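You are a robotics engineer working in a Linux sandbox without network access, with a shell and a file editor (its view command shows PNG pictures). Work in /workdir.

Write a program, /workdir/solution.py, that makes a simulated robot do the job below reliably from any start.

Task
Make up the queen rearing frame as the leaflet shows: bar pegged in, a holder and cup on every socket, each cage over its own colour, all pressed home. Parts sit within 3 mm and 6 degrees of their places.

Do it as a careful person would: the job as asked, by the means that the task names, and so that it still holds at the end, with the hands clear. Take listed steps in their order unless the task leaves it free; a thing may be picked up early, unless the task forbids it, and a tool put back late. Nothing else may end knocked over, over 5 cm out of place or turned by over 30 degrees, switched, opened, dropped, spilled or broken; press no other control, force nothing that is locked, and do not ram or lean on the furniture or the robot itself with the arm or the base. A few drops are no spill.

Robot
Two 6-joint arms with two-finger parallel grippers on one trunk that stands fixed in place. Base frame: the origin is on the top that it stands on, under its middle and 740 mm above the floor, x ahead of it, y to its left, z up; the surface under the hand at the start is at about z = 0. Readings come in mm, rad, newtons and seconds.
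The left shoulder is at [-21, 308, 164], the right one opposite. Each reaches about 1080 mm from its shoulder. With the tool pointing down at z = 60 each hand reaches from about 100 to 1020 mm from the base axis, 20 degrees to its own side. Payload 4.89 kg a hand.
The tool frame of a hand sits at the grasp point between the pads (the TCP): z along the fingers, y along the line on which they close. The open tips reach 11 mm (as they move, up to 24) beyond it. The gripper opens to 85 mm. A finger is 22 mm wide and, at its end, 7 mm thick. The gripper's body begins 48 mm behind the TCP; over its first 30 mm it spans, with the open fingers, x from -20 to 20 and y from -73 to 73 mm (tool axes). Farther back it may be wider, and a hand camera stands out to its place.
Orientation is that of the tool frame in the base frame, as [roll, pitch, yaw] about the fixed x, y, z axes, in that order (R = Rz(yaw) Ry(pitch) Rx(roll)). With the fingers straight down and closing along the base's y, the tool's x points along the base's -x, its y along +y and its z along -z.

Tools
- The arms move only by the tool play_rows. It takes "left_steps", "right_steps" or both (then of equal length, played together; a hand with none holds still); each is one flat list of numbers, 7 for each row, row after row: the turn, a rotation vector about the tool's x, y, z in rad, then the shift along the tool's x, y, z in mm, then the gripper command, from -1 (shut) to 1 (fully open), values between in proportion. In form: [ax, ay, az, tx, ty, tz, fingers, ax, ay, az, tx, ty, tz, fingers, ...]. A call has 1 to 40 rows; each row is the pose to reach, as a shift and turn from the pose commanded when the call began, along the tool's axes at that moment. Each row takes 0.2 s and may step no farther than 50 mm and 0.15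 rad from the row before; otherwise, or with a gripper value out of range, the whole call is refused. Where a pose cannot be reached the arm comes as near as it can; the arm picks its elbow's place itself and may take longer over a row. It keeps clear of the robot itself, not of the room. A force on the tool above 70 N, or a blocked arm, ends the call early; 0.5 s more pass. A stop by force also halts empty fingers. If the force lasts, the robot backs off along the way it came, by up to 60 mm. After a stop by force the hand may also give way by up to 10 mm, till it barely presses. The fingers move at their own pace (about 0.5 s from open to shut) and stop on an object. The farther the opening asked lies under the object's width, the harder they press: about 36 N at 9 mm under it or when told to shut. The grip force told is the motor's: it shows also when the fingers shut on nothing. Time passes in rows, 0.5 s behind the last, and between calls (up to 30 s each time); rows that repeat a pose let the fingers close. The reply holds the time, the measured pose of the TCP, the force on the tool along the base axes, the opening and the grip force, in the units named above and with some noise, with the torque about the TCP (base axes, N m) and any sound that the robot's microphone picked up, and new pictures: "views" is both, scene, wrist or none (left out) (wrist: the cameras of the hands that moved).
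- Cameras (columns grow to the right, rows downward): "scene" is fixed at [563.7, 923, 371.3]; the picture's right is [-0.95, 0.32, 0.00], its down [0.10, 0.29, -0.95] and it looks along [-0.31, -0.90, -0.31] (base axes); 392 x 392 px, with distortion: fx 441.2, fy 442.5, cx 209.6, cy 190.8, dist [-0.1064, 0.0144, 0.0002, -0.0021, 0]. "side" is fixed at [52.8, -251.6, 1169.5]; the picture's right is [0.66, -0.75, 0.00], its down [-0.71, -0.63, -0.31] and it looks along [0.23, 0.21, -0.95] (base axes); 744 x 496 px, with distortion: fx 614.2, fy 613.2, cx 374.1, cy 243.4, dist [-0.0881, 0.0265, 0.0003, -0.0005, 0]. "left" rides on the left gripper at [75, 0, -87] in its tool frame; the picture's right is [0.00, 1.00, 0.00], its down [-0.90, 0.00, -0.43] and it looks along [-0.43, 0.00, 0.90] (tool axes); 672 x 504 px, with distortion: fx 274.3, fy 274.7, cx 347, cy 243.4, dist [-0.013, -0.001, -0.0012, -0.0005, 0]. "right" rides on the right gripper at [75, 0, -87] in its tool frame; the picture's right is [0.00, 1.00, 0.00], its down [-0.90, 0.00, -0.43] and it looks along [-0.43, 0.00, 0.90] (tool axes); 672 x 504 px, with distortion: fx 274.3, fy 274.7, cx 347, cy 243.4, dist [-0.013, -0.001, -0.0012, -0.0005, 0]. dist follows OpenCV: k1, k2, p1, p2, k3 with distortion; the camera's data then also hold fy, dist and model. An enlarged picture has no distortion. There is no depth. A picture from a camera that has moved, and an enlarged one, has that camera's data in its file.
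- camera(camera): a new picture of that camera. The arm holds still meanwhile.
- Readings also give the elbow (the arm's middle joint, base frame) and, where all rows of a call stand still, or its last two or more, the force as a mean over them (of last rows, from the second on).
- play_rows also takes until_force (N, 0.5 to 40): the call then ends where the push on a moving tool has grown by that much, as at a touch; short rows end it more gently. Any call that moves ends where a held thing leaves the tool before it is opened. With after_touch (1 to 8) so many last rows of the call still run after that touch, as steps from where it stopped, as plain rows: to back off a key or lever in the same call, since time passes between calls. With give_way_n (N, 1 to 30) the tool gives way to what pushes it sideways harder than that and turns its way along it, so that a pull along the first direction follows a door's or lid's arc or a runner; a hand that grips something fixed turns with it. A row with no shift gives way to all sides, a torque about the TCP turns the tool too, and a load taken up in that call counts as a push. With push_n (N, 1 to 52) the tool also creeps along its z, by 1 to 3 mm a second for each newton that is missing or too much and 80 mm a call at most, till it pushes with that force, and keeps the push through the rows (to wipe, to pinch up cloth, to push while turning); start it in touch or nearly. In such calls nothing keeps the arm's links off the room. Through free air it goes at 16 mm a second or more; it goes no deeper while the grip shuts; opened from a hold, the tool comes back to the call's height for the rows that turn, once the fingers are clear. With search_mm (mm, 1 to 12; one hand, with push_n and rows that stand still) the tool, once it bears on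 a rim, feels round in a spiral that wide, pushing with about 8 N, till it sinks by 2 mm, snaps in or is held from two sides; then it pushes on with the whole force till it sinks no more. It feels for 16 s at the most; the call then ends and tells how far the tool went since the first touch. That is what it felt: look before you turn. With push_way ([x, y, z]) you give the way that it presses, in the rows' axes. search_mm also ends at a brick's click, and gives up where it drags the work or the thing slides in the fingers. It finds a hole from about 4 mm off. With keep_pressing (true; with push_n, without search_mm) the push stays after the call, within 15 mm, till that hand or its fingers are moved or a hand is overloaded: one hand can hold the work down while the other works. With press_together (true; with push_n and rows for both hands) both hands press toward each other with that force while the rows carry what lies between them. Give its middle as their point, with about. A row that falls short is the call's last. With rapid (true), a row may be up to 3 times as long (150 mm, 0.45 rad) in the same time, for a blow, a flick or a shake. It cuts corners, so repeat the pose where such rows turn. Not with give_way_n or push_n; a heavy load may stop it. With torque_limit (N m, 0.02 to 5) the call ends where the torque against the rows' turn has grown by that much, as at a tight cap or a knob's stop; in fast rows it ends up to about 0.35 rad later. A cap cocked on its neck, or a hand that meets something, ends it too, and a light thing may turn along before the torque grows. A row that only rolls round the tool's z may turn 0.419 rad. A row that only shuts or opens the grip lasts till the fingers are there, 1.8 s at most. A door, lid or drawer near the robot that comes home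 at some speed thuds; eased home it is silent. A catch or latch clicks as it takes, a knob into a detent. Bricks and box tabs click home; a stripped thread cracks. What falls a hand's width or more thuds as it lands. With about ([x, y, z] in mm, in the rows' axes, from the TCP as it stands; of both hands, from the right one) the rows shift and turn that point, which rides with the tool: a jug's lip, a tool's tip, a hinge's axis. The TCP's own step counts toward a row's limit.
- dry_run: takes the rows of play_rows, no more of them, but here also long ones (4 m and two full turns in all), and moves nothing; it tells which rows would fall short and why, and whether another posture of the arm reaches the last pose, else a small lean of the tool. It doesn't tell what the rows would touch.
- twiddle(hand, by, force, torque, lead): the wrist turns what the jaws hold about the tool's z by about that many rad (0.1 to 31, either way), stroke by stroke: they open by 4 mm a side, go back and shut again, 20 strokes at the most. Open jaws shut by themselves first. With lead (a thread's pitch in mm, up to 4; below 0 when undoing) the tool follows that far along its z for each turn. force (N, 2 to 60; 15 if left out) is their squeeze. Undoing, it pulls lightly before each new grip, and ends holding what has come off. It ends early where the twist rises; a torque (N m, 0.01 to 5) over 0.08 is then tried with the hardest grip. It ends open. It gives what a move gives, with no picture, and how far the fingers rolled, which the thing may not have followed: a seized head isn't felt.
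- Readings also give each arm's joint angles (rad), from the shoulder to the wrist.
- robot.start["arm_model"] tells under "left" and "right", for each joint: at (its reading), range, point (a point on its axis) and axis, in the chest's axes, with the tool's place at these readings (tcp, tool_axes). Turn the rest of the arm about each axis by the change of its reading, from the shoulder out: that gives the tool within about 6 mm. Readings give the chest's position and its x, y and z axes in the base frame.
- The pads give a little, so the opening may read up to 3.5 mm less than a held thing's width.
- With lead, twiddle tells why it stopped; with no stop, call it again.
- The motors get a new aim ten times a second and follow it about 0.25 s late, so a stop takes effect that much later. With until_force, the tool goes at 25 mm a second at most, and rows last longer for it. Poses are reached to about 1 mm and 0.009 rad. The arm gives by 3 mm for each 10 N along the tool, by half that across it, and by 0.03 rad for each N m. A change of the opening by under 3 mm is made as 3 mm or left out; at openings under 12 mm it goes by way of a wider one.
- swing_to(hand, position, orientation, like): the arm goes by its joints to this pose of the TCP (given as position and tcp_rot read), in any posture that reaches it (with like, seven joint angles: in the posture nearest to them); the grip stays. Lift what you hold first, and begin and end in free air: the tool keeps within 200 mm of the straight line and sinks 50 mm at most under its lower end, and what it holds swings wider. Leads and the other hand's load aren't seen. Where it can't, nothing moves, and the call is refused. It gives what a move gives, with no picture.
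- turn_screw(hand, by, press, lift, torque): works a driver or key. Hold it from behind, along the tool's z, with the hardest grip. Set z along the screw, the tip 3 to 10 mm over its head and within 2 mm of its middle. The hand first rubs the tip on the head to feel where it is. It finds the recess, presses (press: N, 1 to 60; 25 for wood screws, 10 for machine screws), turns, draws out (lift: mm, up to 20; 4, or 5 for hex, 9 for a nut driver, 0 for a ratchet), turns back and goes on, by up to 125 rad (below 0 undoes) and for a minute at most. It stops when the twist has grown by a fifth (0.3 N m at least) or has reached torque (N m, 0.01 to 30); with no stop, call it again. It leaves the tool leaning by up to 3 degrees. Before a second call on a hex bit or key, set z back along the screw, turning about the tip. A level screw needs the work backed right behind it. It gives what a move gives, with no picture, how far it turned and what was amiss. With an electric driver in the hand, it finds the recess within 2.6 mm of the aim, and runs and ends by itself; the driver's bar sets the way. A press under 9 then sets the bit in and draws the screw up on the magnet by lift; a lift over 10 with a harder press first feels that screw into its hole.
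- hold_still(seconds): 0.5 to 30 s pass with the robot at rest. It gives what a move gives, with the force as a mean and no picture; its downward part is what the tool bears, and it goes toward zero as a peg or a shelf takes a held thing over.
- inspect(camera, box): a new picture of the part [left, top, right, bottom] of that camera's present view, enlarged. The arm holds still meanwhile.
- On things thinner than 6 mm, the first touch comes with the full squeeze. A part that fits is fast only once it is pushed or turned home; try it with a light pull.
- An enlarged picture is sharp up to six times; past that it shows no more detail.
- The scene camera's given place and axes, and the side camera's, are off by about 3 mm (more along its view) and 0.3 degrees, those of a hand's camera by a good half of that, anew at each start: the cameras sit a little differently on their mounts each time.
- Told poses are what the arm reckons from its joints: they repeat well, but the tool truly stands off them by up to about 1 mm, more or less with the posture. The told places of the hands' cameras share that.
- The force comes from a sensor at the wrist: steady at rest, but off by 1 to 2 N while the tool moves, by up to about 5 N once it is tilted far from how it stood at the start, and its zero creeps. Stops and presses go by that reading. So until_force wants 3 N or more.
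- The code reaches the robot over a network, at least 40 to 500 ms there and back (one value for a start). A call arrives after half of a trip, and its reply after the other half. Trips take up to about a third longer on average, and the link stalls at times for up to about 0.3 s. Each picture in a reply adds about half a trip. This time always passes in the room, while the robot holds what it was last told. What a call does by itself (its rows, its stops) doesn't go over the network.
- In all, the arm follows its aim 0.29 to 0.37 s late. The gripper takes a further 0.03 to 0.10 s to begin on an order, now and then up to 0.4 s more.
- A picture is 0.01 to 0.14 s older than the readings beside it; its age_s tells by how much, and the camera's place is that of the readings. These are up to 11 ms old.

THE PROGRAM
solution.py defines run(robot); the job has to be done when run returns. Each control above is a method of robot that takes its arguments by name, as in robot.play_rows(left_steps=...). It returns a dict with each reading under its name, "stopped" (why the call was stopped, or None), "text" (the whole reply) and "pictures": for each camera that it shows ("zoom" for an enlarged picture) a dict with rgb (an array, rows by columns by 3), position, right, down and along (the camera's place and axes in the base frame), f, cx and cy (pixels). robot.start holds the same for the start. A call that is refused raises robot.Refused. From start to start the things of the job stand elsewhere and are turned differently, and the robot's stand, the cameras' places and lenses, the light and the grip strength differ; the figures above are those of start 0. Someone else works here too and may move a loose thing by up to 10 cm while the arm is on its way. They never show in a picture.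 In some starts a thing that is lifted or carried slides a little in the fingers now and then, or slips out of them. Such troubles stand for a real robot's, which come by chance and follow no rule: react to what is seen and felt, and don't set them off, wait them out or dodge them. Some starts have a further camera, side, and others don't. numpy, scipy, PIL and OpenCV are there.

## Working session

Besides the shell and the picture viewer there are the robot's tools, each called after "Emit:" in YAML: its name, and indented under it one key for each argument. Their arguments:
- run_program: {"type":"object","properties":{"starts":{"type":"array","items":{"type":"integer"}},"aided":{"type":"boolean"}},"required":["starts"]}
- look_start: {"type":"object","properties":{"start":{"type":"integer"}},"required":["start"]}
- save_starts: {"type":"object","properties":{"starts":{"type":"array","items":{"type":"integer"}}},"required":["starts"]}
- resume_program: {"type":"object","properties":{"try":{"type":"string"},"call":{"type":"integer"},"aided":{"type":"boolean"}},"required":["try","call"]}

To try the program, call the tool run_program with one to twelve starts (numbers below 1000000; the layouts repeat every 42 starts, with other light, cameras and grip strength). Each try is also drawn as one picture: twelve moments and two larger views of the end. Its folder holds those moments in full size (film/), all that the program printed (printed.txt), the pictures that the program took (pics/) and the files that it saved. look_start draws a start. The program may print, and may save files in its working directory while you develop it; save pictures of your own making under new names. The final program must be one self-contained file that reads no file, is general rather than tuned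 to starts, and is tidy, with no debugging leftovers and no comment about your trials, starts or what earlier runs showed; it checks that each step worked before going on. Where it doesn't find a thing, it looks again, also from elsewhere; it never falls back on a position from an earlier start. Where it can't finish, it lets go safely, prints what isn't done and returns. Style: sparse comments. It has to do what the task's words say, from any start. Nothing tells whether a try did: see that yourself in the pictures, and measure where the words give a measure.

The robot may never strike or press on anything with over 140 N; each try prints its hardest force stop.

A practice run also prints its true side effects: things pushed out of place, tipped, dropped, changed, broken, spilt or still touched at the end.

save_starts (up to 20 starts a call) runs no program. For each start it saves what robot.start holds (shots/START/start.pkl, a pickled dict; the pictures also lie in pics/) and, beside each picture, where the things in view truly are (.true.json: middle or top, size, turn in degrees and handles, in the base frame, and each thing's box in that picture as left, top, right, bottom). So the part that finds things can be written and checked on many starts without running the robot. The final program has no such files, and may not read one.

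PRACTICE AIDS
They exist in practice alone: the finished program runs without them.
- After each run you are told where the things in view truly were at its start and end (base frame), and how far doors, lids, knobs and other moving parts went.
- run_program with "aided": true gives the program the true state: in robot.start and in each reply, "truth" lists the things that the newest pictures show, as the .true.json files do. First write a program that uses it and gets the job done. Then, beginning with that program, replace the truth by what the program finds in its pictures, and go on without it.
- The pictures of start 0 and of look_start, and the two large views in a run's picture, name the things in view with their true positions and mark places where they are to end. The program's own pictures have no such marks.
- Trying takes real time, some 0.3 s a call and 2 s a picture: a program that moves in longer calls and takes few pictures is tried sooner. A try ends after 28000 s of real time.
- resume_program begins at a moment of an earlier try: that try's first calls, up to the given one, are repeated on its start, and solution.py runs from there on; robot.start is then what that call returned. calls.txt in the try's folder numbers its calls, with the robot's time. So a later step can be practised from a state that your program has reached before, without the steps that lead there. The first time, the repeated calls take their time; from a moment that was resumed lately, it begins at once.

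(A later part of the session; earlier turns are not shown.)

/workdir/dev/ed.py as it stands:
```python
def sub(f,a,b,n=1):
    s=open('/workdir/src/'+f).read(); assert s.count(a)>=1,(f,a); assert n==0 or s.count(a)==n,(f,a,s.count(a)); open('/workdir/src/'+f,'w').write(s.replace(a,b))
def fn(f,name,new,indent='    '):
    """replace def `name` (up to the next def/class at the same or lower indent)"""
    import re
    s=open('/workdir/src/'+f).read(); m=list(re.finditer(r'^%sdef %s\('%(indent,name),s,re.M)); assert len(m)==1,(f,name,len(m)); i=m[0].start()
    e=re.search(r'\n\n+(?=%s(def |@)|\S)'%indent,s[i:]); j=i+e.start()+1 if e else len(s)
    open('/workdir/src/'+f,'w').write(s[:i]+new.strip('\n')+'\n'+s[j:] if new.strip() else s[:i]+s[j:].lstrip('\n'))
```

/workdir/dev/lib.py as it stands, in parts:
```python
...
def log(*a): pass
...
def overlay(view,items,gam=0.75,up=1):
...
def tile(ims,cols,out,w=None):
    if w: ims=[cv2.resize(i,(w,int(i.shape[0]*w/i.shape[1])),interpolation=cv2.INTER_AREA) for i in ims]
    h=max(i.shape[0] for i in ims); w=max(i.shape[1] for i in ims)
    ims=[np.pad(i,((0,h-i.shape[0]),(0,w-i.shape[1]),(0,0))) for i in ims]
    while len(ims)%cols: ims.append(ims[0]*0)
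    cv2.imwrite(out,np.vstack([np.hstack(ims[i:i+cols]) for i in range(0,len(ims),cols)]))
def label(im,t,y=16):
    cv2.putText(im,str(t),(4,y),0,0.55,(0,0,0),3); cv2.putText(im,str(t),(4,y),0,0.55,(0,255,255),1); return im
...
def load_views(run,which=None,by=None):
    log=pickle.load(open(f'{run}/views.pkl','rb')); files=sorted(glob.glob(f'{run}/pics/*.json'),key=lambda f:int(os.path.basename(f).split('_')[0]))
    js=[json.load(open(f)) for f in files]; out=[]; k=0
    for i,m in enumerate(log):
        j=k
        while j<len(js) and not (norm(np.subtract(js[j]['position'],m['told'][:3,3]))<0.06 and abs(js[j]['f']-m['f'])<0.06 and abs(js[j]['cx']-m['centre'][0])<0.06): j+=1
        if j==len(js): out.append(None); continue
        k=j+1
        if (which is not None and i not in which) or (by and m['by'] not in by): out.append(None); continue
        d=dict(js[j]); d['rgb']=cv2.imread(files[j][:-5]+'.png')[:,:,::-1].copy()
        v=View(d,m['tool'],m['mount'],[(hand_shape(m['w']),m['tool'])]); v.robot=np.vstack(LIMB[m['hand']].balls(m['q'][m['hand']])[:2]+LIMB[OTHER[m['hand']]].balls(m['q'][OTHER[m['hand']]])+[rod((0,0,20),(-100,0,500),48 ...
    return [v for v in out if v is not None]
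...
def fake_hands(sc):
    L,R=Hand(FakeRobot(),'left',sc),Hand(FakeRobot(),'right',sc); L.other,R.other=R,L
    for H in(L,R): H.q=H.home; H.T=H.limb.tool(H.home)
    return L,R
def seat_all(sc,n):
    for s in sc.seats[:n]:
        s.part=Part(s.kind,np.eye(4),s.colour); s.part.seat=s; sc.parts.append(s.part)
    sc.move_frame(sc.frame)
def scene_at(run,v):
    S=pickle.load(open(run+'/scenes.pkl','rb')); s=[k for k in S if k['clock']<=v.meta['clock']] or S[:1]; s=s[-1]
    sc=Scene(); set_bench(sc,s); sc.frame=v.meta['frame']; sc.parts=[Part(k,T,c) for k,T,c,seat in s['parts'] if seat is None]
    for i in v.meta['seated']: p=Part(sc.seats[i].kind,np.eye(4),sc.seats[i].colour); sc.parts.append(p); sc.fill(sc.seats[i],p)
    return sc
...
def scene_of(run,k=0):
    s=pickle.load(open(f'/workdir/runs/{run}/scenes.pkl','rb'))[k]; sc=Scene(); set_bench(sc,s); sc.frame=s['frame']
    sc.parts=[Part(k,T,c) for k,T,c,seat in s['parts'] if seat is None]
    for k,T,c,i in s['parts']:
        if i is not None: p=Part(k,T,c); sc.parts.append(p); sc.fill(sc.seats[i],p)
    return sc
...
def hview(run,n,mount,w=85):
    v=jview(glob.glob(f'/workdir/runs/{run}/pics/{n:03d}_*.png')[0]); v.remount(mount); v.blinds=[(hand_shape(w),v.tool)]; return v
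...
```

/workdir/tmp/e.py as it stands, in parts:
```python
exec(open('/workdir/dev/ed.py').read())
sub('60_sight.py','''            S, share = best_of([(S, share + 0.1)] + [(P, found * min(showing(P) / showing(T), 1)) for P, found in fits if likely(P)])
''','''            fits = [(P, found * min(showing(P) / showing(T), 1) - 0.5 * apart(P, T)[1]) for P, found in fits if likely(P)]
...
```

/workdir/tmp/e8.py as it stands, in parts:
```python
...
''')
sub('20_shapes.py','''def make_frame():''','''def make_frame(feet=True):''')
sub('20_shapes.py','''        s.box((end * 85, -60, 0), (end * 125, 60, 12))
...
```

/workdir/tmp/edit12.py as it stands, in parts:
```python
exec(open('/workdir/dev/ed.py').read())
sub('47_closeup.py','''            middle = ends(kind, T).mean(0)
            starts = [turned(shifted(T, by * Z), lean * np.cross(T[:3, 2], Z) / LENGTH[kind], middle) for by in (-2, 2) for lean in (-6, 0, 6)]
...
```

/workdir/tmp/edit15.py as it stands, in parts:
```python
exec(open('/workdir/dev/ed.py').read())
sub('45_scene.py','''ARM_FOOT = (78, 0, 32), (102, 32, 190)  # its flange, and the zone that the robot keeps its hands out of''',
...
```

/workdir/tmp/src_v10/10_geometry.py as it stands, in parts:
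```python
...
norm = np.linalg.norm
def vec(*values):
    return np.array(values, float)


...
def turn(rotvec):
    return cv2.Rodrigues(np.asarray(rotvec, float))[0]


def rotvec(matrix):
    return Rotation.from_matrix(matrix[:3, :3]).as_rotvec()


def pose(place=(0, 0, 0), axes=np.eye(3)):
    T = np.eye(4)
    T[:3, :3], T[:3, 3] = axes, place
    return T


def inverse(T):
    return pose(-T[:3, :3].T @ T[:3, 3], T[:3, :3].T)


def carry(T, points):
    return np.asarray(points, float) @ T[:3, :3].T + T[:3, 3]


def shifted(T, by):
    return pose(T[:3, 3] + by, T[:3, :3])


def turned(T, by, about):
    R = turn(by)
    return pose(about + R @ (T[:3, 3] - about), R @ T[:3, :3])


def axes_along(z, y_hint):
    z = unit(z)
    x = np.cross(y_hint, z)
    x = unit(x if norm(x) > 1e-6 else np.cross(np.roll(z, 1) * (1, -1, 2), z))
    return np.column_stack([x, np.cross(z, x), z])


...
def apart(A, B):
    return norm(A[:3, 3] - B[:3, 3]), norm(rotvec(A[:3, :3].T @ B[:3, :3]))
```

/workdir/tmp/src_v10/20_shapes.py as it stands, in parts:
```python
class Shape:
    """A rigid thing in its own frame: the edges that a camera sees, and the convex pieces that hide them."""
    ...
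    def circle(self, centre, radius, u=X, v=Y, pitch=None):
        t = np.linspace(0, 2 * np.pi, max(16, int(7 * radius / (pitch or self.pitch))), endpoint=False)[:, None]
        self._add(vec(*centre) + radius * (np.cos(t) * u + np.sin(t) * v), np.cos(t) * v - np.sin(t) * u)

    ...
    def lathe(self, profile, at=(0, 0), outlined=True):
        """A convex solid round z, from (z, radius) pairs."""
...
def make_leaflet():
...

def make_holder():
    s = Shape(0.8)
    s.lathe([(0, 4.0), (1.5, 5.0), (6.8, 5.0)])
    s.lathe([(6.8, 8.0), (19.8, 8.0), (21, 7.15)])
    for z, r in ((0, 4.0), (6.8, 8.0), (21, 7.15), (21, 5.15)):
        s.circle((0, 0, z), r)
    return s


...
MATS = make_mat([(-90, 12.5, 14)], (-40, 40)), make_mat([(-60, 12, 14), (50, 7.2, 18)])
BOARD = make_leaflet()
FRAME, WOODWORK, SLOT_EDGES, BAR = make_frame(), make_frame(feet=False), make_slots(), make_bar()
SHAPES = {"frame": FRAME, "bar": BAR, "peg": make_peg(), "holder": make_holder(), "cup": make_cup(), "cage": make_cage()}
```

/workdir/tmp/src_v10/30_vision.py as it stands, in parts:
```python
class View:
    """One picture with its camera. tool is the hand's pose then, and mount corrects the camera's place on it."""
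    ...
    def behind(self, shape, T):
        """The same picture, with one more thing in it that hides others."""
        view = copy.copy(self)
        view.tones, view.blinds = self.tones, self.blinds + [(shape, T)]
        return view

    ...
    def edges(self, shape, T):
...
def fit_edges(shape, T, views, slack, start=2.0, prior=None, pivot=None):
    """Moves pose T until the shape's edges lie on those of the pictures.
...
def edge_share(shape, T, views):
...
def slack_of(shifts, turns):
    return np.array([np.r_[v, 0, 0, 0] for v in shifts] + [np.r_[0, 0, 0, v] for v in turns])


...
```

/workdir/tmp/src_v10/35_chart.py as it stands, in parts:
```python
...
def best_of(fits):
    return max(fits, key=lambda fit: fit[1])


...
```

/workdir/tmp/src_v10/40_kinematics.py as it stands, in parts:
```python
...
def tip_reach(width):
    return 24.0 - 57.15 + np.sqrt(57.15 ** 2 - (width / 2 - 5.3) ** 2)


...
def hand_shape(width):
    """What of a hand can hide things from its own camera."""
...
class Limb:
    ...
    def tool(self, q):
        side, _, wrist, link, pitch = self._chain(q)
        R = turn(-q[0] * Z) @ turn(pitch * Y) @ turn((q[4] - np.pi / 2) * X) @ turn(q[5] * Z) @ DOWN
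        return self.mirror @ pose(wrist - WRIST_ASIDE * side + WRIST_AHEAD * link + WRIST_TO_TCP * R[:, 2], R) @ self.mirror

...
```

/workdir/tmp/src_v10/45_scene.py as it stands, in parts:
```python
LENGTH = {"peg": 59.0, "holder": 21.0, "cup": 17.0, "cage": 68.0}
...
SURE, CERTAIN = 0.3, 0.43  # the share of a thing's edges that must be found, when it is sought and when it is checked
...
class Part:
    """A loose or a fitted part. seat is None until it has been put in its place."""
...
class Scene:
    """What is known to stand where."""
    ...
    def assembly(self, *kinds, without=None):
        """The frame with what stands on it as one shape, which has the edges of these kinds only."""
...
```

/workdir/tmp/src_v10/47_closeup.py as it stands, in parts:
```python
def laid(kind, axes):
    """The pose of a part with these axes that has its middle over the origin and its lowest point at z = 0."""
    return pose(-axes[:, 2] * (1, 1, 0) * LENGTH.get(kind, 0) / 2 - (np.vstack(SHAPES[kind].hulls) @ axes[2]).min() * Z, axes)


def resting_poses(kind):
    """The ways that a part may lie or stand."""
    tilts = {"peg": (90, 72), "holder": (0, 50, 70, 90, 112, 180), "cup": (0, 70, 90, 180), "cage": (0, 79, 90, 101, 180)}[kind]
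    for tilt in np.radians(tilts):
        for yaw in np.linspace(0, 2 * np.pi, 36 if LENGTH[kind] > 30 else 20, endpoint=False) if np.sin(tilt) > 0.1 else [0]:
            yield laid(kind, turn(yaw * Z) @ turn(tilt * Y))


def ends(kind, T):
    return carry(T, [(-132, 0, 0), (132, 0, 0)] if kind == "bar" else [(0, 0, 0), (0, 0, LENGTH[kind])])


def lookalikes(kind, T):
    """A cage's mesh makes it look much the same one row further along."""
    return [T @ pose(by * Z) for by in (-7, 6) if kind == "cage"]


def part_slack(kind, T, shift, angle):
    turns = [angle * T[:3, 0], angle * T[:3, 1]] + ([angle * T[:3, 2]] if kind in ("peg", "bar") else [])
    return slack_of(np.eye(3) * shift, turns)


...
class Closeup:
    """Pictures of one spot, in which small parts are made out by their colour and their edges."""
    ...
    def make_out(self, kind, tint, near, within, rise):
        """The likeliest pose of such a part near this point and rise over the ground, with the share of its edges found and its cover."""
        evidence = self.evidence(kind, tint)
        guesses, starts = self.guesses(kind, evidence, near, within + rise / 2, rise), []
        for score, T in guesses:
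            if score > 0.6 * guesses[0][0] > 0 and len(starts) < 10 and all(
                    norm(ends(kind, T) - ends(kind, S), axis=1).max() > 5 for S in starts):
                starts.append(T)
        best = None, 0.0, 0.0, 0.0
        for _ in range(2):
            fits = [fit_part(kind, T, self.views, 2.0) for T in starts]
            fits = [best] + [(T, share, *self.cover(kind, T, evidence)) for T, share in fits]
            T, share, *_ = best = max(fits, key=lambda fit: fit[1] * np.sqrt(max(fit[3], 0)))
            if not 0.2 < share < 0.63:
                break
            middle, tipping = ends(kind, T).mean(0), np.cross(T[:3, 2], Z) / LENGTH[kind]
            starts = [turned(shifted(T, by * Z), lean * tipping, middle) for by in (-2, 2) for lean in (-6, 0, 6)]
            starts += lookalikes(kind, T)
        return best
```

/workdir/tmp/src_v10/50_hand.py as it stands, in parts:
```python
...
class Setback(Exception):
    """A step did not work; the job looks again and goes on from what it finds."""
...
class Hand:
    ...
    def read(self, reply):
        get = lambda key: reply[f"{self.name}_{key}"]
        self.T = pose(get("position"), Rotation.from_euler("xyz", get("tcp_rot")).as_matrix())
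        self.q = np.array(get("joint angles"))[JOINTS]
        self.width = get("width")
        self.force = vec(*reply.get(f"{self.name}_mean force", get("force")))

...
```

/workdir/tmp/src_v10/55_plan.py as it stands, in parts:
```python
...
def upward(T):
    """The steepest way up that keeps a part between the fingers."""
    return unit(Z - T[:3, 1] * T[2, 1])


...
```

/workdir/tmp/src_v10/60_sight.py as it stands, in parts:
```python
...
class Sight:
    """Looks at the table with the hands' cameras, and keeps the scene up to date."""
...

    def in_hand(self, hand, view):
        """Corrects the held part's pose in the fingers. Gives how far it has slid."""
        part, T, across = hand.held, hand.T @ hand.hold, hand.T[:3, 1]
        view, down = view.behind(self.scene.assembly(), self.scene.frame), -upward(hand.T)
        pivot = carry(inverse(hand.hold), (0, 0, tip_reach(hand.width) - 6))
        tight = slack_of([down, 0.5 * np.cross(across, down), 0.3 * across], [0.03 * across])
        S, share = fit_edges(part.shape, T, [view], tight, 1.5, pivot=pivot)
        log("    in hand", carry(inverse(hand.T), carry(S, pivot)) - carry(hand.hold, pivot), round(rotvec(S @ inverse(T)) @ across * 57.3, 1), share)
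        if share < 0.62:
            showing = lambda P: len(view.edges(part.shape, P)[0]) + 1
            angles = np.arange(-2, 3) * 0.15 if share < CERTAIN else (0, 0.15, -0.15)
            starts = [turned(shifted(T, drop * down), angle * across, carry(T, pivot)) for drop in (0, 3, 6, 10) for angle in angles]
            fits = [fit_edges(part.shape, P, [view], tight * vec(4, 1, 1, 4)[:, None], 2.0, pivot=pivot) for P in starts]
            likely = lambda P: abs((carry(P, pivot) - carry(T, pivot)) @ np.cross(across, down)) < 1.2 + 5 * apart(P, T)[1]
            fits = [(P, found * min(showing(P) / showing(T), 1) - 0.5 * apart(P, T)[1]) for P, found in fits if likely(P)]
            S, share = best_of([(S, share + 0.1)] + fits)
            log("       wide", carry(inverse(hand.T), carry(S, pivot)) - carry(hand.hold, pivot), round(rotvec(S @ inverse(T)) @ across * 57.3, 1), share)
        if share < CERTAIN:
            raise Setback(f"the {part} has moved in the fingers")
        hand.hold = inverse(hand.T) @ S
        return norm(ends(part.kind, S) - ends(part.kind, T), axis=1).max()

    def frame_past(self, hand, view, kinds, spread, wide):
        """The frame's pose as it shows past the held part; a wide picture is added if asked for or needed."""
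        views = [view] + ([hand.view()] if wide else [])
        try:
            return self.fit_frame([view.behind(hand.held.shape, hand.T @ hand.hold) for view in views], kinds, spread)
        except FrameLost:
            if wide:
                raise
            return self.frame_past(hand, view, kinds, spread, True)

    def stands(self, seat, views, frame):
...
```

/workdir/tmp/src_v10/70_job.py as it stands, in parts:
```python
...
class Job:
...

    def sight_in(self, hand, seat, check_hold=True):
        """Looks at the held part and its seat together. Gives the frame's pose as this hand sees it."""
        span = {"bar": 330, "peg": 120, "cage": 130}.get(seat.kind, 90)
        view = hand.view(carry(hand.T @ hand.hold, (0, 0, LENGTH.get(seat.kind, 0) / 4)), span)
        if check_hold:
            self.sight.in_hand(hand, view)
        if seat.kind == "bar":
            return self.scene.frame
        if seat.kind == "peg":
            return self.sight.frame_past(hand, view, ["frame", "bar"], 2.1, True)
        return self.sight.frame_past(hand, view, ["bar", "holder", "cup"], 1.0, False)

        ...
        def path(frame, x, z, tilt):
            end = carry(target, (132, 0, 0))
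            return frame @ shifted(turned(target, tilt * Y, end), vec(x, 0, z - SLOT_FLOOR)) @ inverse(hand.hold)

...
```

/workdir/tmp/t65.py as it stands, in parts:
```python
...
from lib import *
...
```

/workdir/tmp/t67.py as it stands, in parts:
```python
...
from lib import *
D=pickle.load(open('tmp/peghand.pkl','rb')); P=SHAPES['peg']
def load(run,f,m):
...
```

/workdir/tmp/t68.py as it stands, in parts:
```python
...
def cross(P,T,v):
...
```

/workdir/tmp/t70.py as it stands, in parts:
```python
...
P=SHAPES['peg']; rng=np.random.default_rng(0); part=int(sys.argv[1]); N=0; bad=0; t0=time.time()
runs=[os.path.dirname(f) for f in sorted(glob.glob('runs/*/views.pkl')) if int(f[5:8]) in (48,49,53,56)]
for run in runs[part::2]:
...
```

View /workdir/tmp/a.png

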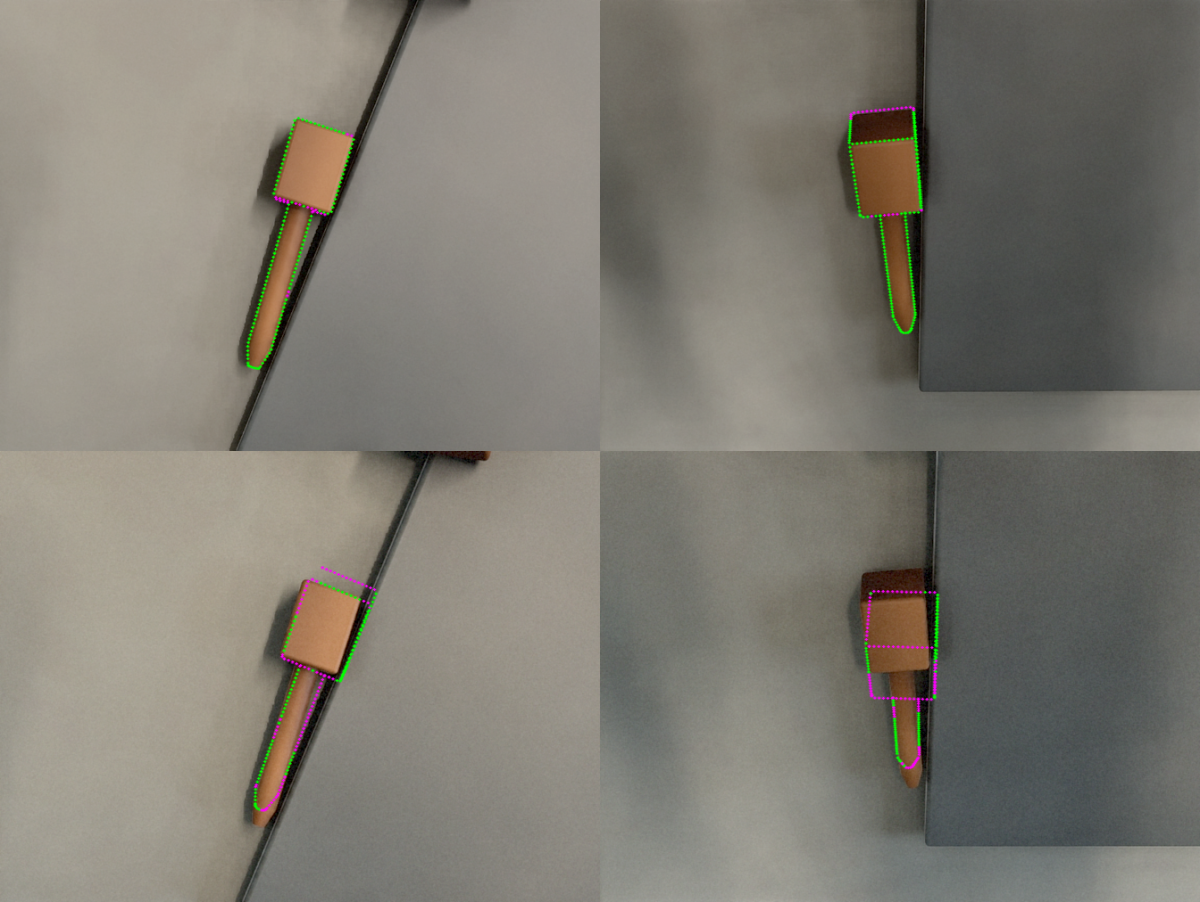

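```bash
cd /workdir && cat > tmp/e1.py <<'E'
exec(open('/workdir/dev/ed.py').read())
sub('47_closeup.py','''    tilts = {"peg": (90, 72), "holder": (0, 50, 70, 90, 112, 180), "cup": (0, 70, 90, 180), "cage": (0, 79, 90, 101, 180)}[kind]
    for tilt in np.radians(tilts):
        for yaw in np.linspace(0, 2 * np.pi, 36 if LENGTH[kind] > 30 else 20, endpoint=False) if np.sin(tilt) > 0.1 else [0]:
            yield laid(kind, turn(yaw * Z) @ turn(tilt * Y))
''','''    tilts = {"peg": (90, 72, 180), "holder": (0, 50, 70, 90, 112, 180), "cup": (0, 70, 90, 180), "cage": (0, 79, 90, 101, 180)}[kind]
    lying, standing = range(0, 360, {"peg": 5, "cage": 10}.get(kind, 18)), range(0, 90, 15 if kind == "peg" else 90)
    for tilt in np.radians(tilts):
        for yaw in np.radians(lying if np.sin(tilt) > 0.1 else standing):
            yield laid(kind, turn(yaw * Z) @ turn(tilt * Y))
''')
sub('47_closeup.py','''def part_slack(''','''def jolted(kind, T):
    """Poses a little off this one, for a fit that may have settled on the wrong edges."""
    middle, tipping = ends(kind, T).mean(0), np.cross(T[:3, 2], Z) / LENGTH[kind]
    poses = [turned(shifted(T, by * Z), lean * tipping, middle) for by in (-2, 2) for lean in (-6, 0, 6)] + lookalikes(kind, T)
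    if kind == "peg":
        poses += [turned(T, sign * by, end) for sign in (1, -1) for by in (8 * tipping, 0.06 * Z) for end in ends(kind, T)]
        poses += [T @ pose(axes=turn(spin * Z)) for spin in (0.3, -0.3, 0.7)]
    return poses


def part_slack(''')
sub('47_closeup.py','''        for _ in range(2):
            fits = [fit_part''','''        for good in (0.8, 0.63, 0.63, 0) if kind == "peg" else (0.63, 0):
            fits = [fit_part''')
sub('47_closeup.py','''            if not 0.2 < share < 0.63:
                break
            middle, tipping = ends(kind, T).mean(0), np.cross(T[:3, 2], Z) / LENGTH[kind]
            starts = [turned(shifted(T, by * Z), lean * tipping, middle) for by in (-2, 2) for lean in (-6, 0, 6)]
            starts += lookalikes(kind, T)
''','''            if not 0.2 < share < good:
                break
            starts = jolted(kind, T)
''')
E
python3 tmp/e1.py; time python3 tmp/t72.py; time python3 tmp/t65.py
```

```text
runs/048_start74 0 0 [533.12 500.15   6.54] [528.68 549.95   6.96] 0.74 0.95 561
runs/048_start74 0 6 [533.12 500.13   6.61] [528.68 549.93   7.  ] 0.74 0.94 562
runs/048_start74 1 0 [533.12 500.15   6.54] [528.68 549.95   6.96] 0.74 0.94 561
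runs/048_start74 1 6 [533.12 500.14   6.57] [528.68 549.95   6.98] 0.74 0.94 561
runs/048_start74 2 0 [533.12 500.14   6.61] [528.68 549.94   7.02] 0.74 0.94 561
runs/048_start74 2 6 [533.12 500.15   6.56] [528.68 549.95   6.97] 0.74 0.94 561
runs/048_start74 3 0 [533.12 500.14   6.61] [528.68 549.94   7.02] 0.74 0.95 563
runs/048_start74 3 6 [533.12 500.12   6.67] [528.68 549.92   7.06] 0.74 0.95 563
runs/048_start74 4 0 [533.12 500.13   6.61] [528.68 549.93   7.01] 0.74 0.94 559
runs/048_start74 4 6 [533.12 500.13   6.59] [528.68 549.93   6.98] 0.74 0.94 560
runs/056_start116 0 0 [533.22 499.89   6.82] [528.9  549.7    7.22] 0.72 0.94 556
runs/056_start116 0 6 [533.22 499.89   6.78] [528.9  549.7    7.21] 0.72 0.94 556
runs/056_start116 1 0 [533.22 499.89   6.82] [528.9  549.7    7.21] 0.72 0.92 551
runs/056_start116 1 6 [533.22 499.89   6.77] [528.9  549.7    7.21] 0.72 0.92 551
runs/056_start116 2 0 [533.22 499.89   6.83] [528.9  549.7    7.25] 0.72 0.93 553
runs/056_start116 2 6 [533.22 499.88   6.85] [528.9  549.69   7.26] 0.72 0.93 552
runs/056_start116 3 0 [533.22 499.9    6.76] [528.9  549.71   7.2 ] 0.72 0.93 555
runs/056_start116 3 6 [533.22 499.89   6.78] [528.9  549.7    7.22] 0.72 0.93 555
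runs/056_start116 4 0 [533.22 499.9    6.76] [528.9  549.71   7.2 ] 0.72 0.94 555
runs/056_start116 4 6 [533.23 499.87   6.81] [528.9  549.68   7.15] 0.72 0.94 555
0 [533.41 500.04   6.41] [529.02 549.85   7.06] 0.7 0.74 0.95 563
6 [533.41 500.04   6.42] [529.02 549.84   7.07] 0.7 0.74 0.95 563
0 [533.41 500.04   6.41] [529.02 549.85   7.06] 0.7 0.74 0.95 563
6 [533.4  500.04   6.42] [529.03 549.84   7.07] 0.7 0.74 0.95 563
0 [533.41 500.03   6.46] [529.02 549.83   7.12] 0.8 0.74 0.94 559
6 [533.4  500.01   6.52] [529.03 549.81   7.19] 0.8 0.74 0.94 560
real	0m44.339s
user	0m43.287s
sys	0m0.129s

real	0m34.959s
user	0m35.009s
sys	0m0.109s
```

```bash
cd /workdir && cat > tmp/t73.py <<'E'
import sys; sys.path.insert(0,'/workdir/dev')
from lib import *
import time
rng=np.random.default_rng(1); part=int(sys.argv[1]); N=0; bad=0; t0=time.time(); margins=[]
runs=[os.path.dirname(f) for f in sorted(glob.glob('runs/*/views.pkl')) if int(f[5:8]) in (48,49,53,56)]
for run in runs[part::2]:
    L=pickle.load(open(run+'/views.pkl','rb')); S=pickle.load(open(run+'/scenes.pkl','rb'))[0]; sc=scene_of(run[5:]); fake_hands(sc)
    cups=[p for p in sc.parts if p.kind=='cup']; cups=sorted(cups,key=lambda p:p.T[2,2])[:1]
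    pegs=[p for p in sc.parts if p.kind=='peg']+cups; every=sc.parts
    for p in pegs:
        sc.parts=[q for q in every if q.kind=='bar' or q is not p and rng.random()<0.5]
        def aimed(m):
            l=carry(inverse(m['told']),p.middle); px=m['centre']+m['f']*l[:2]/l[2]; return norm(px-(336,252))*abs(l[2])/m['f']
        c=sorted((aimed(m)+aimed(L[i+1]),i) for i,m in enumerate(L[:-1]) if m['by']=='look' and m['clock']<=S['clock'])[0][1]
        vs=load_views(run,[c,c+1])
        near=(carry(p.T,(0,0,36)) if p.kind=='peg' else p.middle)*(1,1,0)+vec(*rng.normal(0,1.5,2),9); cl=Closeup(sc,vs,near); fits=[]
        for rise in 0,6,12:
            found=[(k,*cl.make_out(k,'orange',near,22 if p.kind=='peg' else 15,rise)) for k in('cup','peg')]
            fits+=[f for f in found if rise==0 or f[2]>0.5]
            if not 0.05<max(f[2] for f in fits)<0.55: break
        sc_=lambda f:f[2]*np.sqrt(max(f[4],0)); f=max(fits,key=sc_); N+=1
        margins.append((max(sc_(g) for g in fits if g[0]!=p.kind)/sc_(f),max(g[2] for g in fits if g[0]!=p.kind),p.kind=='cup'))
        err=norm(ends(f[0],f[1])-ends(p.kind,p.T),axis=1).max()
        if f[0]!=p.kind or err>1.5: bad+=1; print(run,p.kind,p.middle,f[0],round(err,1),round(f[2],2),round(edge_share(p.shape,p.T,vs),2),flush=True)
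m=np.array(margins); print(N,bad,time.time()-t0,m[m[:,2]==1].max(0),m[m[:,2]==0].max(0))
E
(python3 tmp/t73.py 0 > tmp/o0.txt 2>&1 & python3 tmp/t73.py 1 > tmp/o1.txt 2>&1; wait; cat tmp/o0.txt tmp/o1.txt)
```

```text
72 0 166.25035738945007 [0.19 0.29 1.  ] [0.52 0.55 0.  ]
runs/048_start74 peg [531.19 520.57   8.21] peg 2.8 0.74 0.4
69 1 152.75604510307312 [0.09 0.21 1.  ] [0.48 0.49 0.  ]
```

```bash
cd /workdir && cat > tmp/e2.py <<'E'
exec(open('/workdir/dev/ed.py').read())
sub('20_shapes.py','''def make_holder():''','''def make_peg_tip():
    s = Shape(0.35)
    s.lathe([(0, 1.5), (5, 3)])
    s.circle((0, 0, 0), 1.5)
    return s


def make_holder():''')
sub('20_shapes.py','''BOARD = make_leaflet()''','''BOARD, PEG_TIP = make_leaflet(), make_peg_tip()''')
fn('60_sight.py','in_hand','''    def in_hand(self, hand, view):
        """Corrects the held part's pose in the fingers. Gives how far it has slid."""
        part, T, across = hand.held, hand.T @ hand.hold, hand.T[:3, 1]
        view, down = view.behind(self.scene.assembly(), self.scene.frame), -upward(hand.T)
        pivot = carry(inverse(hand.hold), (0, 0, tip_reach(hand.width) - 6))
        tight = slack_of([down, 0.5 * np.cross(across, down), 0.3 * across], [0.03 * across])

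        def fit(start, slack, reach):
            P, found = fit_edges(part.shape, start, [view], slack, reach, pivot=pivot)
            if part.kind == "peg" and len(view.edges(PEG_TIP, P)[0]) > 35:  # its long edges look alike at any pitch
                found = min(found, edge_share(PEG_TIP, P, [view]) + 0.1)
            return P, found

        S, share = fit(T, tight, 1.5)
        log("    in hand", carry(inverse(hand.T), carry(S, pivot)) - carry(hand.hold, pivot), round(rotvec(S @ inverse(T)) @ across * 57.3, 1), share)
        if share < 0.62:
            showing = lambda P: len(view.edges(part.shape, P)[0]) + 1
            angles = np.arange(-2, 3) * 0.15 if share < CERTAIN else (0, 0.15, -0.15)
            starts = [turned(shifted(T, drop * down), angle * across, carry(T, pivot)) for drop in (0, 3, 6, 10) for angle in angles]
            if part.kind == "peg":
                starts = [turned(P @ pose(by * Z), angle * across, carry(P, pivot)) for P in starts for by in (0, -4, 4) for angle in (0, 0.07)]
            fits = [fit(P, tight * vec(4, 1, 1, 4)[:, None], 2.0) for P in starts]
            play = 5 if part.kind == "peg" else 1.2
            likely = lambda P: abs((carry(P, pivot) - carry(T, pivot)) @ np.cross(across, down)) < play + 5 * apart(P, T)[1]
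            fits = [(P, found * min(showing(P) / showing(T), 1) - 0.5 * apart(P, T)[1]) for P, found in fits if likely(P)]
            S, share = best_of([(S, share + 0.1)] + fits)
            log("       wide", carry(inverse(hand.T), carry(S, pivot)) - carry(hand.hold, pivot), round(rotvec(S @ inverse(T)) @ across * 57.3, 1), share)
        if share < CERTAIN:
            raise Setback(f"the {part} has moved in the fingers")
        hand.hold = inverse(hand.T) @ S
        return norm(ends(part.kind, S) - ends(part.kind, T), axis=1).max()
''')
E
python3 tmp/e2.py; cat > tmp/t74.py <<'E'
import sys,types; sys.path.insert(0,'/workdir/dev')
from lib import *
import lib
D=pickle.load(open('tmp/peghand.pkl','rb')); P=SHAPES['peg']; print(len(D))
old={'log':lambda *a:None}; old.update(vars(lib)); exec(open('tmp/src_v10/60_sight.py').read(),old)
def load(run,f,m):
    d=json.load(open(f)); d['rgb']=cv2.imread(f[:-5]+'.png')[:,:,::-1].copy()
    return View(d,m['tool'],m['mount'],[(hand_shape(m['w']),m['tool'])])
n=0; counts=[]
for a in D[int(sys.argv[1])::2]:
    m=a[2]
    if m['by'] not in('aim','sight_in'): continue
    sc=Scene(); sc.frame=m['frame']; seat_all(sc,1); T=m['tool']@m['held'][1]
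    if m['by']=='sight_in' and carry(inverse(sc.frame),T[:3,3])[1]>-20: continue
    v=load(*a); res=[]; n+=1
    counts.append(len(v.behind(sc.assembly(),sc.frame).edges(PEG_TIP,T)[0]))
    for S in old['Sight'],Sight:
        h=types.SimpleNamespace(held=Part('peg',T),T=m['tool'],hold=m['held'][1],width=m['w'])
        try: res.append((S(sc,[]).in_hand(h,v),h.hold))
        except Setback: res.append((99,h.hold))
    d=norm(ends('peg',res[0][1])-ends('peg',res[1][1]),axis=1)
    if d.max()>0.5 or res[1][0]==99: print(a[1],m['by'],d,round(res[0][0],1),round(res[1][0],1),counts[-1],[(round(edge_share(P,m['tool']@h,[v]),2),round(edge_share(PEG_TIP,m['tool']@h,[v]),2)) for _,h in res],flush=True)
print(n,np.percentile(counts,[0,5,10,25,50,100]))
E
(python3 tmp/t74.py 0 > tmp/o0.txt 2>&1 & python3 tmp/t74.py 1 > tmp/o1.txt 2>&1; wait; cat tmp/o0.txt tmp/o1.txt | sed 's/np.float64//g')
```

```text
320
runs/048_start71/pics/316_zoom.json aim [4.65 7.17] 1.0 7.5 43 [((0.57), (0.83)), ((0.69), (0.9))]
runs/048_start74/pics/259_zoom.json sight_in [4.52 5.14] 0.2 5.3 39 [((0.5), (0.89)), ((0.68), (0.82))]
runs/048_start74/pics/326_zoom.json aim [5.39 6.83] 1.8 6.5 43 [((0.47), (0.91)), ((0.58), (0.88))]
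runs/049_start104/pics/266_zoom.json aim [4.52 5.92] 0.5 5.8 43 [((0.56), (0.9)), ((0.73), (0.9))]
runs/053_start101/pics/264_zoom.json sight_in [5.12 6.48] 0.2 6.7 43 [((0.49), (0.75)), ((0.66), (0.79))]
runs/053_start111/pics/265_zoom.json aim [4.81 6.29] 0.8 6.5 43 [((0.54), (0.84)), ((0.74), (0.88))]
runs/053_start112/pics/324_zoom.json sight_in [5.1 6.6] 0.4 6.9 43 [((0.37), (0.64)), ((0.57), (0.66))]
runs/053_start112/pics/337_zoom.json sight_in [14.69  2.68] 0.2 14.8 39 [((0.46), (0.16)), ((0.59), (0.83))]
runs/053_start112/pics/349_zoom.json sight_in [0.1  0.16] 0.2 99 39 [((0.47), (0.13)), ((0.45), (0.13))]
runs/053_start112/pics/367_zoom.json sight_in [4.81 4.53] 0.1 4.9 39 [((0.47), (0.14)), ((0.47), (0.16))]
runs/053_start112/pics/380_zoom.json sight_in [15.07  2.68] 0.1 15.0 39 [((0.46), (0.13)), ((0.62), (0.88))]
103 [39. 39. 43. 43. 43. 54.]
320
runs/048_start44/pics/273_zoom.json sight_in [0.84 0.64] 0.4 1.1 54 [((0.66), (0.5)), ((0.79), (0.87))]
runs/048_start44/pics/328_zoom.json sight_in [4.59 5.44] 0.5 5.5 40 [((0.46), (0.83)), ((0.66), (0.77))]
runs/048_start54/pics/299_zoom.json sight_in [4.82 6.01] 0.2 5.9 43 [((0.55), (0.92)), ((0.67), (0.87))]
runs/048_start71/pics/253_zoom.json aim [4.77 7.5 ] 1.4 7.2 43 [((0.58), (0.96)), ((0.72), (0.97))]
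runs/048_start74/pics/253_zoom.json aim [4.   4.57] 0.7 4.5 39 [((0.6), (0.84)), ((0.71), (0.79))]
runs/049_start124/pics/294_zoom.json sight_in [5.27 6.49] 0.4 6.7 43 [((0.56), (0.85)), ((0.68), (0.86))]
runs/053_start111/pics/270_zoom.json sight_in [4.51 5.98] 0.3 6.2 43 [((0.6), (0.7)), ((0.82), (0.72))]
runs/053_start111/pics/336_zoom.json aim [4.3  5.59] 0.3 5.6 43 [((0.59), (0.9)), ((0.75), (0.92))]
runs/053_start112/pics/459_zoom.json sight_in [6.75 8.  ] 0.1 8.0 43 [((0.4), (0.5)), ((0.52), (0.47))]
runs/056_start115/pics/359_zoom.json sight_in [6.64 7.83] 0.3 7.9 43 [((0.46), (0.79)), ((0.56), (0.35))]
runs/056_start122/pics/260_zoom.json sight_in [4.85 5.89] 0.3 6.0 43 [((0.57), (0.87)), ((0.68), (0.86))]
runs/056_start125/pics/289_zoom.json sight_in [4.88 6.12] 0.2 6.3 43 [((0.59), (0.83)), ((0.71), (0.83))]
106 [39.   41.25 42.5  43.   43.   54.  ]
```

```bash
cd /workdir && cat > tmp/t75.py <<'E'
exec(open('tmp/t74.py').read().split('n=0; counts')[0])
ims=[]
for a in D:
    if not any(k in a[1] for k in sys.argv[1:]): continue
    m=a[2]; sc=Scene(); sc.frame=m['frame']; seat_all(sc,1); T=m['tool']@m['held'][1]; v=load(*a)
    for S in old['Sight'],Sight:
        h=types.SimpleNamespace(held=Part('peg',T),T=m['tool'],hold=m['held'][1],width=m['w'])
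        try: S(sc,[]).in_hand(h,v)
        except Setback: pass
        print(a[1],'tip',h.hold[:3,3],'head',carry(h.hold,(0,0,50)))
        ims.append(label(overlay(v.behind(sc.assembly(),sc.frame),[(P,m['tool']@h.hold)],0.5),a[1]))
tile(ims,4,'tmp/a.png',470)
E
python3 tmp/t75.py 104/pics/266 111/pics/270 112/pics/337 115/pics/359 112/pics/459 125/pics/289
```

```text
320
runs/049_start104/pics/266_zoom.json tip [-55.41  -0.3   18.98] head [-5.41 -0.3  18.93]
runs/049_start104/pics/266_zoom.json tip [-58.95  -0.31  21.79] head [-8.97 -0.31 23.37]
runs/053_start111/pics/270_zoom.json tip [-55.84   0.13  19.92] head [-5.84  0.13 19.61]
runs/053_start111/pics/270_zoom.json tip [-59.49   0.1   22.57] head [-9.51  0.1  24.02]
runs/053_start112/pics/337_zoom.json tip [-52.94   0.46  33.4 ] head [-5.46  0.46 17.74]
runs/053_start112/pics/337_zoom.json tip [-55.65   0.11  18.97] head [-5.67  0.11 17.78]
runs/053_start112/pics/459_zoom.json tip [-55.52  -0.12  20.76] head [-5.52 -0.12 20.8 ]
runs/053_start112/pics/459_zoom.json tip [-60.56  -0.04  25.24] head [-10.59  -0.04  26.73]
runs/056_start115/pics/359_zoom.json tip [-54.89   0.27  22.72] head [-4.89  0.27 22.42]
runs/056_start115/pics/359_zoom.json tip [-59.61   0.1   27.38] head [-9.62  0.1  28.4 ]
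runs/056_start125/pics/289_zoom.json tip [-55.3    0.35  19.07] head [-5.3   0.35 19.52]
runs/056_start125/pics/289_zoom.json tip [-59.19   0.38  22.01] head [-9.23  0.38 23.94]
```

View /workdir/tmp/a.png

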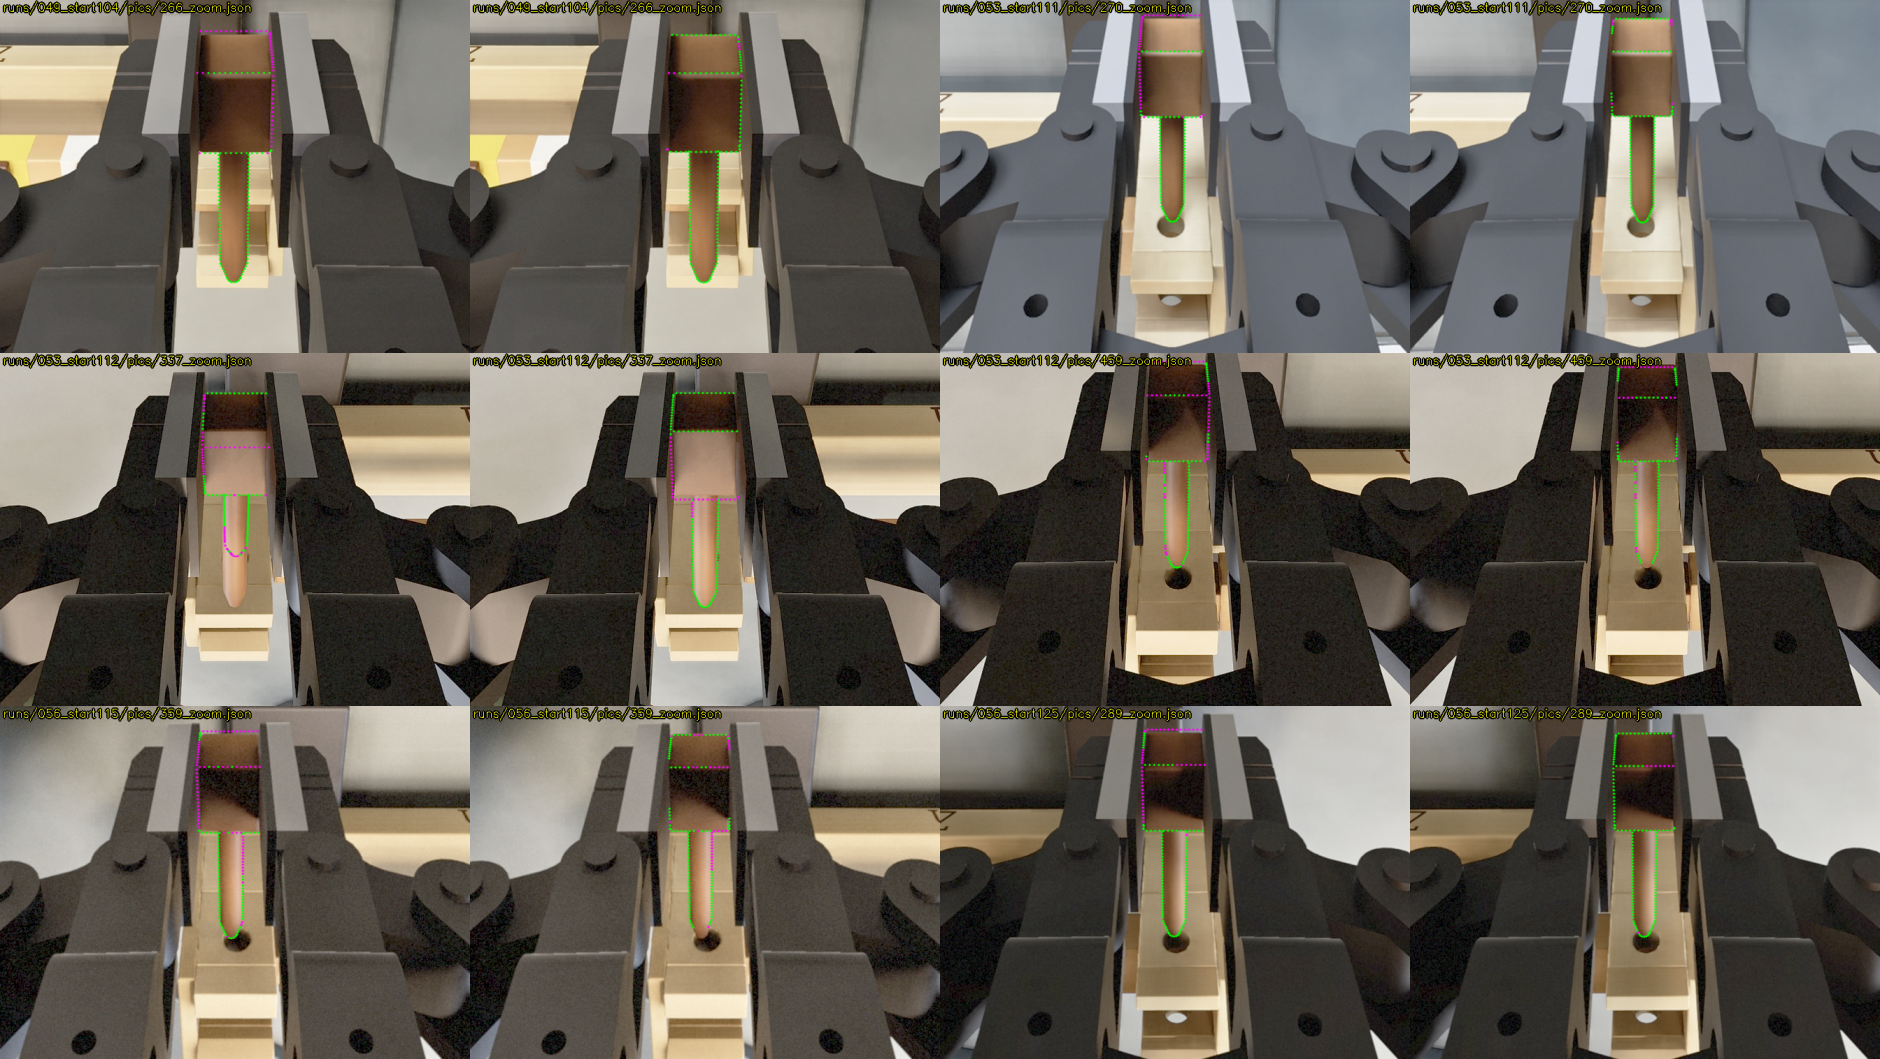

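```bash
cd /workdir && cat > tmp/e3.py <<'E'
exec(open('/workdir/dev/ed.py').read())
sub('60_sight.py','''            if part.kind == "peg":
                starts = [turned(P @ pose(by * Z), angle * across, carry(P, pivot)) for P in starts for by in (0, -4, 4) for angle in (0, 0.07)]
''','')
sub('60_sight.py','''            angles = np.arange(-2, 3) * 0.15 if share < CERTAIN else (0, 0.15, -0.15)
''','''            angles = np.linspace(-0.3, 0.3, 11 if part.kind == "peg" else 5) if share < CERTAIN else (0, 0.15, -0.15)
''')
sub('60_sight.py','''            play = 5 if part.kind == "peg" else 1.2
''','')
sub('60_sight.py','''< play + 5 *''','''< 1.2 + 5 *''')
sub('60_sight.py','''found = min(found, edge_share(PEG_TIP, P, [view]) + 0.1)''','''found = min(found, edge_share(PEG_TIP, P, [view]))''')
sub('60_sight.py','''[0]) > 35:''','''[0]) > 30:''')
E
python3 tmp/e3.py; (python3 tmp/t74.py 0 > tmp/o0.txt 2>&1 & python3 tmp/t74.py 1 > tmp/o1.txt 2>&1; wait; cat tmp/o0.txt tmp/o1.txt | sed 's/np.float64//g')
cat > tmp/t76.py <<'E'
import sys,types; sys.path.insert(0,'/workdir/dev')
from lib import *
import lib
run='062_start242'; M=pickle.load(open('tmp/m242.pkl','rb')); P=SHAPES['peg']
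sc=Scene(); sc.frame=pose((346,152,0),turn(np.radians(161)*Z)); seat_all(sc,1); si=Sight(sc,[]); lib.log=print
v=hview(run,354,M['left'],13.5)
for x,z,a in (-11.5,16,-0.14),(-11,16,-0.1),(-10,17,-0.15),(-9,17,-0.15),(-8,16,0.14),(-11.5,16,0.14),(-11.5,23.5,0.12),(-11.5,23.5,-0.12):
    hold=pose(vec(x,0,z),turn(a*Y)@axes_along(X,Y))@pose(-50*Z); h=types.SimpleNamespace(held=Part('peg',v.tool@hold),T=v.tool,hold=hold,width=13.5)
    try: si.in_hand(h,v)
    except Setback as e: print(e)
    print(x,z,a,hold[:3,3],'->',h.hold[:3,3],carry(h.hold,(0,0,50)))
E
python3 tmp/t76.py
```

```text
320
runs/053_start112/pics/337_zoom.json sight_in [14.69  2.68] 0.2 14.8 39 [((0.46), (0.16)), ((0.59), (0.83))]
runs/053_start112/pics/349_zoom.json sight_in [0.1  0.16] 0.2 99 39 [((0.47), (0.13)), ((0.45), (0.13))]
runs/053_start112/pics/367_zoom.json sight_in [0.11 0.11] 0.1 99 39 [((0.47), (0.14)), ((0.47), (0.14))]
runs/053_start112/pics/380_zoom.json sight_in [15.07  2.68] 0.1 15.0 39 [((0.46), (0.13)), ((0.62), (0.88))]
103 [39. 39. 43. 43. 43. 54.]
320
runs/048_start44/pics/273_zoom.json sight_in [0.78 0.66] 0.4 1.0 54 [((0.66), (0.5)), ((0.79), (0.86))]
106 [39.   41.25 42.5  43.   43.   54.  ]
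    in hand [-0.17 -0.4  -0.64] -0.4 0.3107221748162375
       wide [ 0.15 -0.71  7.2 ] 1.1 0.6110766387586615
-11.5 16 -0.14 [-61.01   0.     9.02] -> [-61.03  -0.71  17.42] [-11.39  -0.71  23.42]
    in hand [-0.13 -0.45 -0.32] -0.4 0.0017721455708002774
       wide [-0.45 -0.71  7.69] -1.2 0.6065885879330094
-11 16 -0.1 [-60.75   0.    11.01] -> [-61.04  -0.71  17.42] [-11.41  -0.71  23.45]
    in hand [ 0.03 -0.47  0.14] -0.1 0.0017600935589866943
       wide [-0.66 -0.71  5.19] 2.0 0.5705403068104655
-10 17 -0.15 [-59.44   0.     9.53] -> [-60.35  -0.71  16.77] [-10.69  -0.71  22.54]
    in hand [ 0.16 -0.49  0.63] -0.0 0.0012654201347348756
       wide [-0.4  -0.7   5.54] 0.8 0.5237120317926475
-9 17 -0.15 [-58.44   0.     9.53] -> [-58.95  -0.7   15.91] [-9.41 -0.7  22.67]
    in hand [ 0.05 -0.67  0.16] -0.5 0.08832495450676706
       wide [-0.79 -0.74  3.94] -11.5 0.4354668649247113
-8 16 0.14 [-57.51   0.    22.98] -> [-58.15  -0.74  15.38] [-8.24 -0.74 18.39]
    in hand [-0.19 -0.69 -0.75] -2.2 0.2430249101858387
       wide [-0.04 -0.73 -0.45] -4.3 0.4793866946081739
-11.5 16 0.14 [-61.01   0.    22.98] -> [-61.26  -0.73  17.9 ] [-11.36  -0.73  14.68]
    in hand [-0.09 -0.56 -0.1 ] -0.5 0.08591499312847378
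       wide [ 0.27 -0.71  3.99] -14.2 0.4491296066082465
-11.5 23.5 0.12 [-61.14   0.    29.49] -> [-61.83  -0.71  18.18] [-12.23  -0.71  24.52]
    in hand [-0.02 -0.71  0.13] -0.1 0.6192761777061947
       wide [-0.02 -0.71  0.13] -0.1 0.7192761777061947
-11.5 23.5 -0.12 [-61.14   0.    17.51] -> [-61.16  -0.71  17.53] [-11.53  -0.71  23.61]
```

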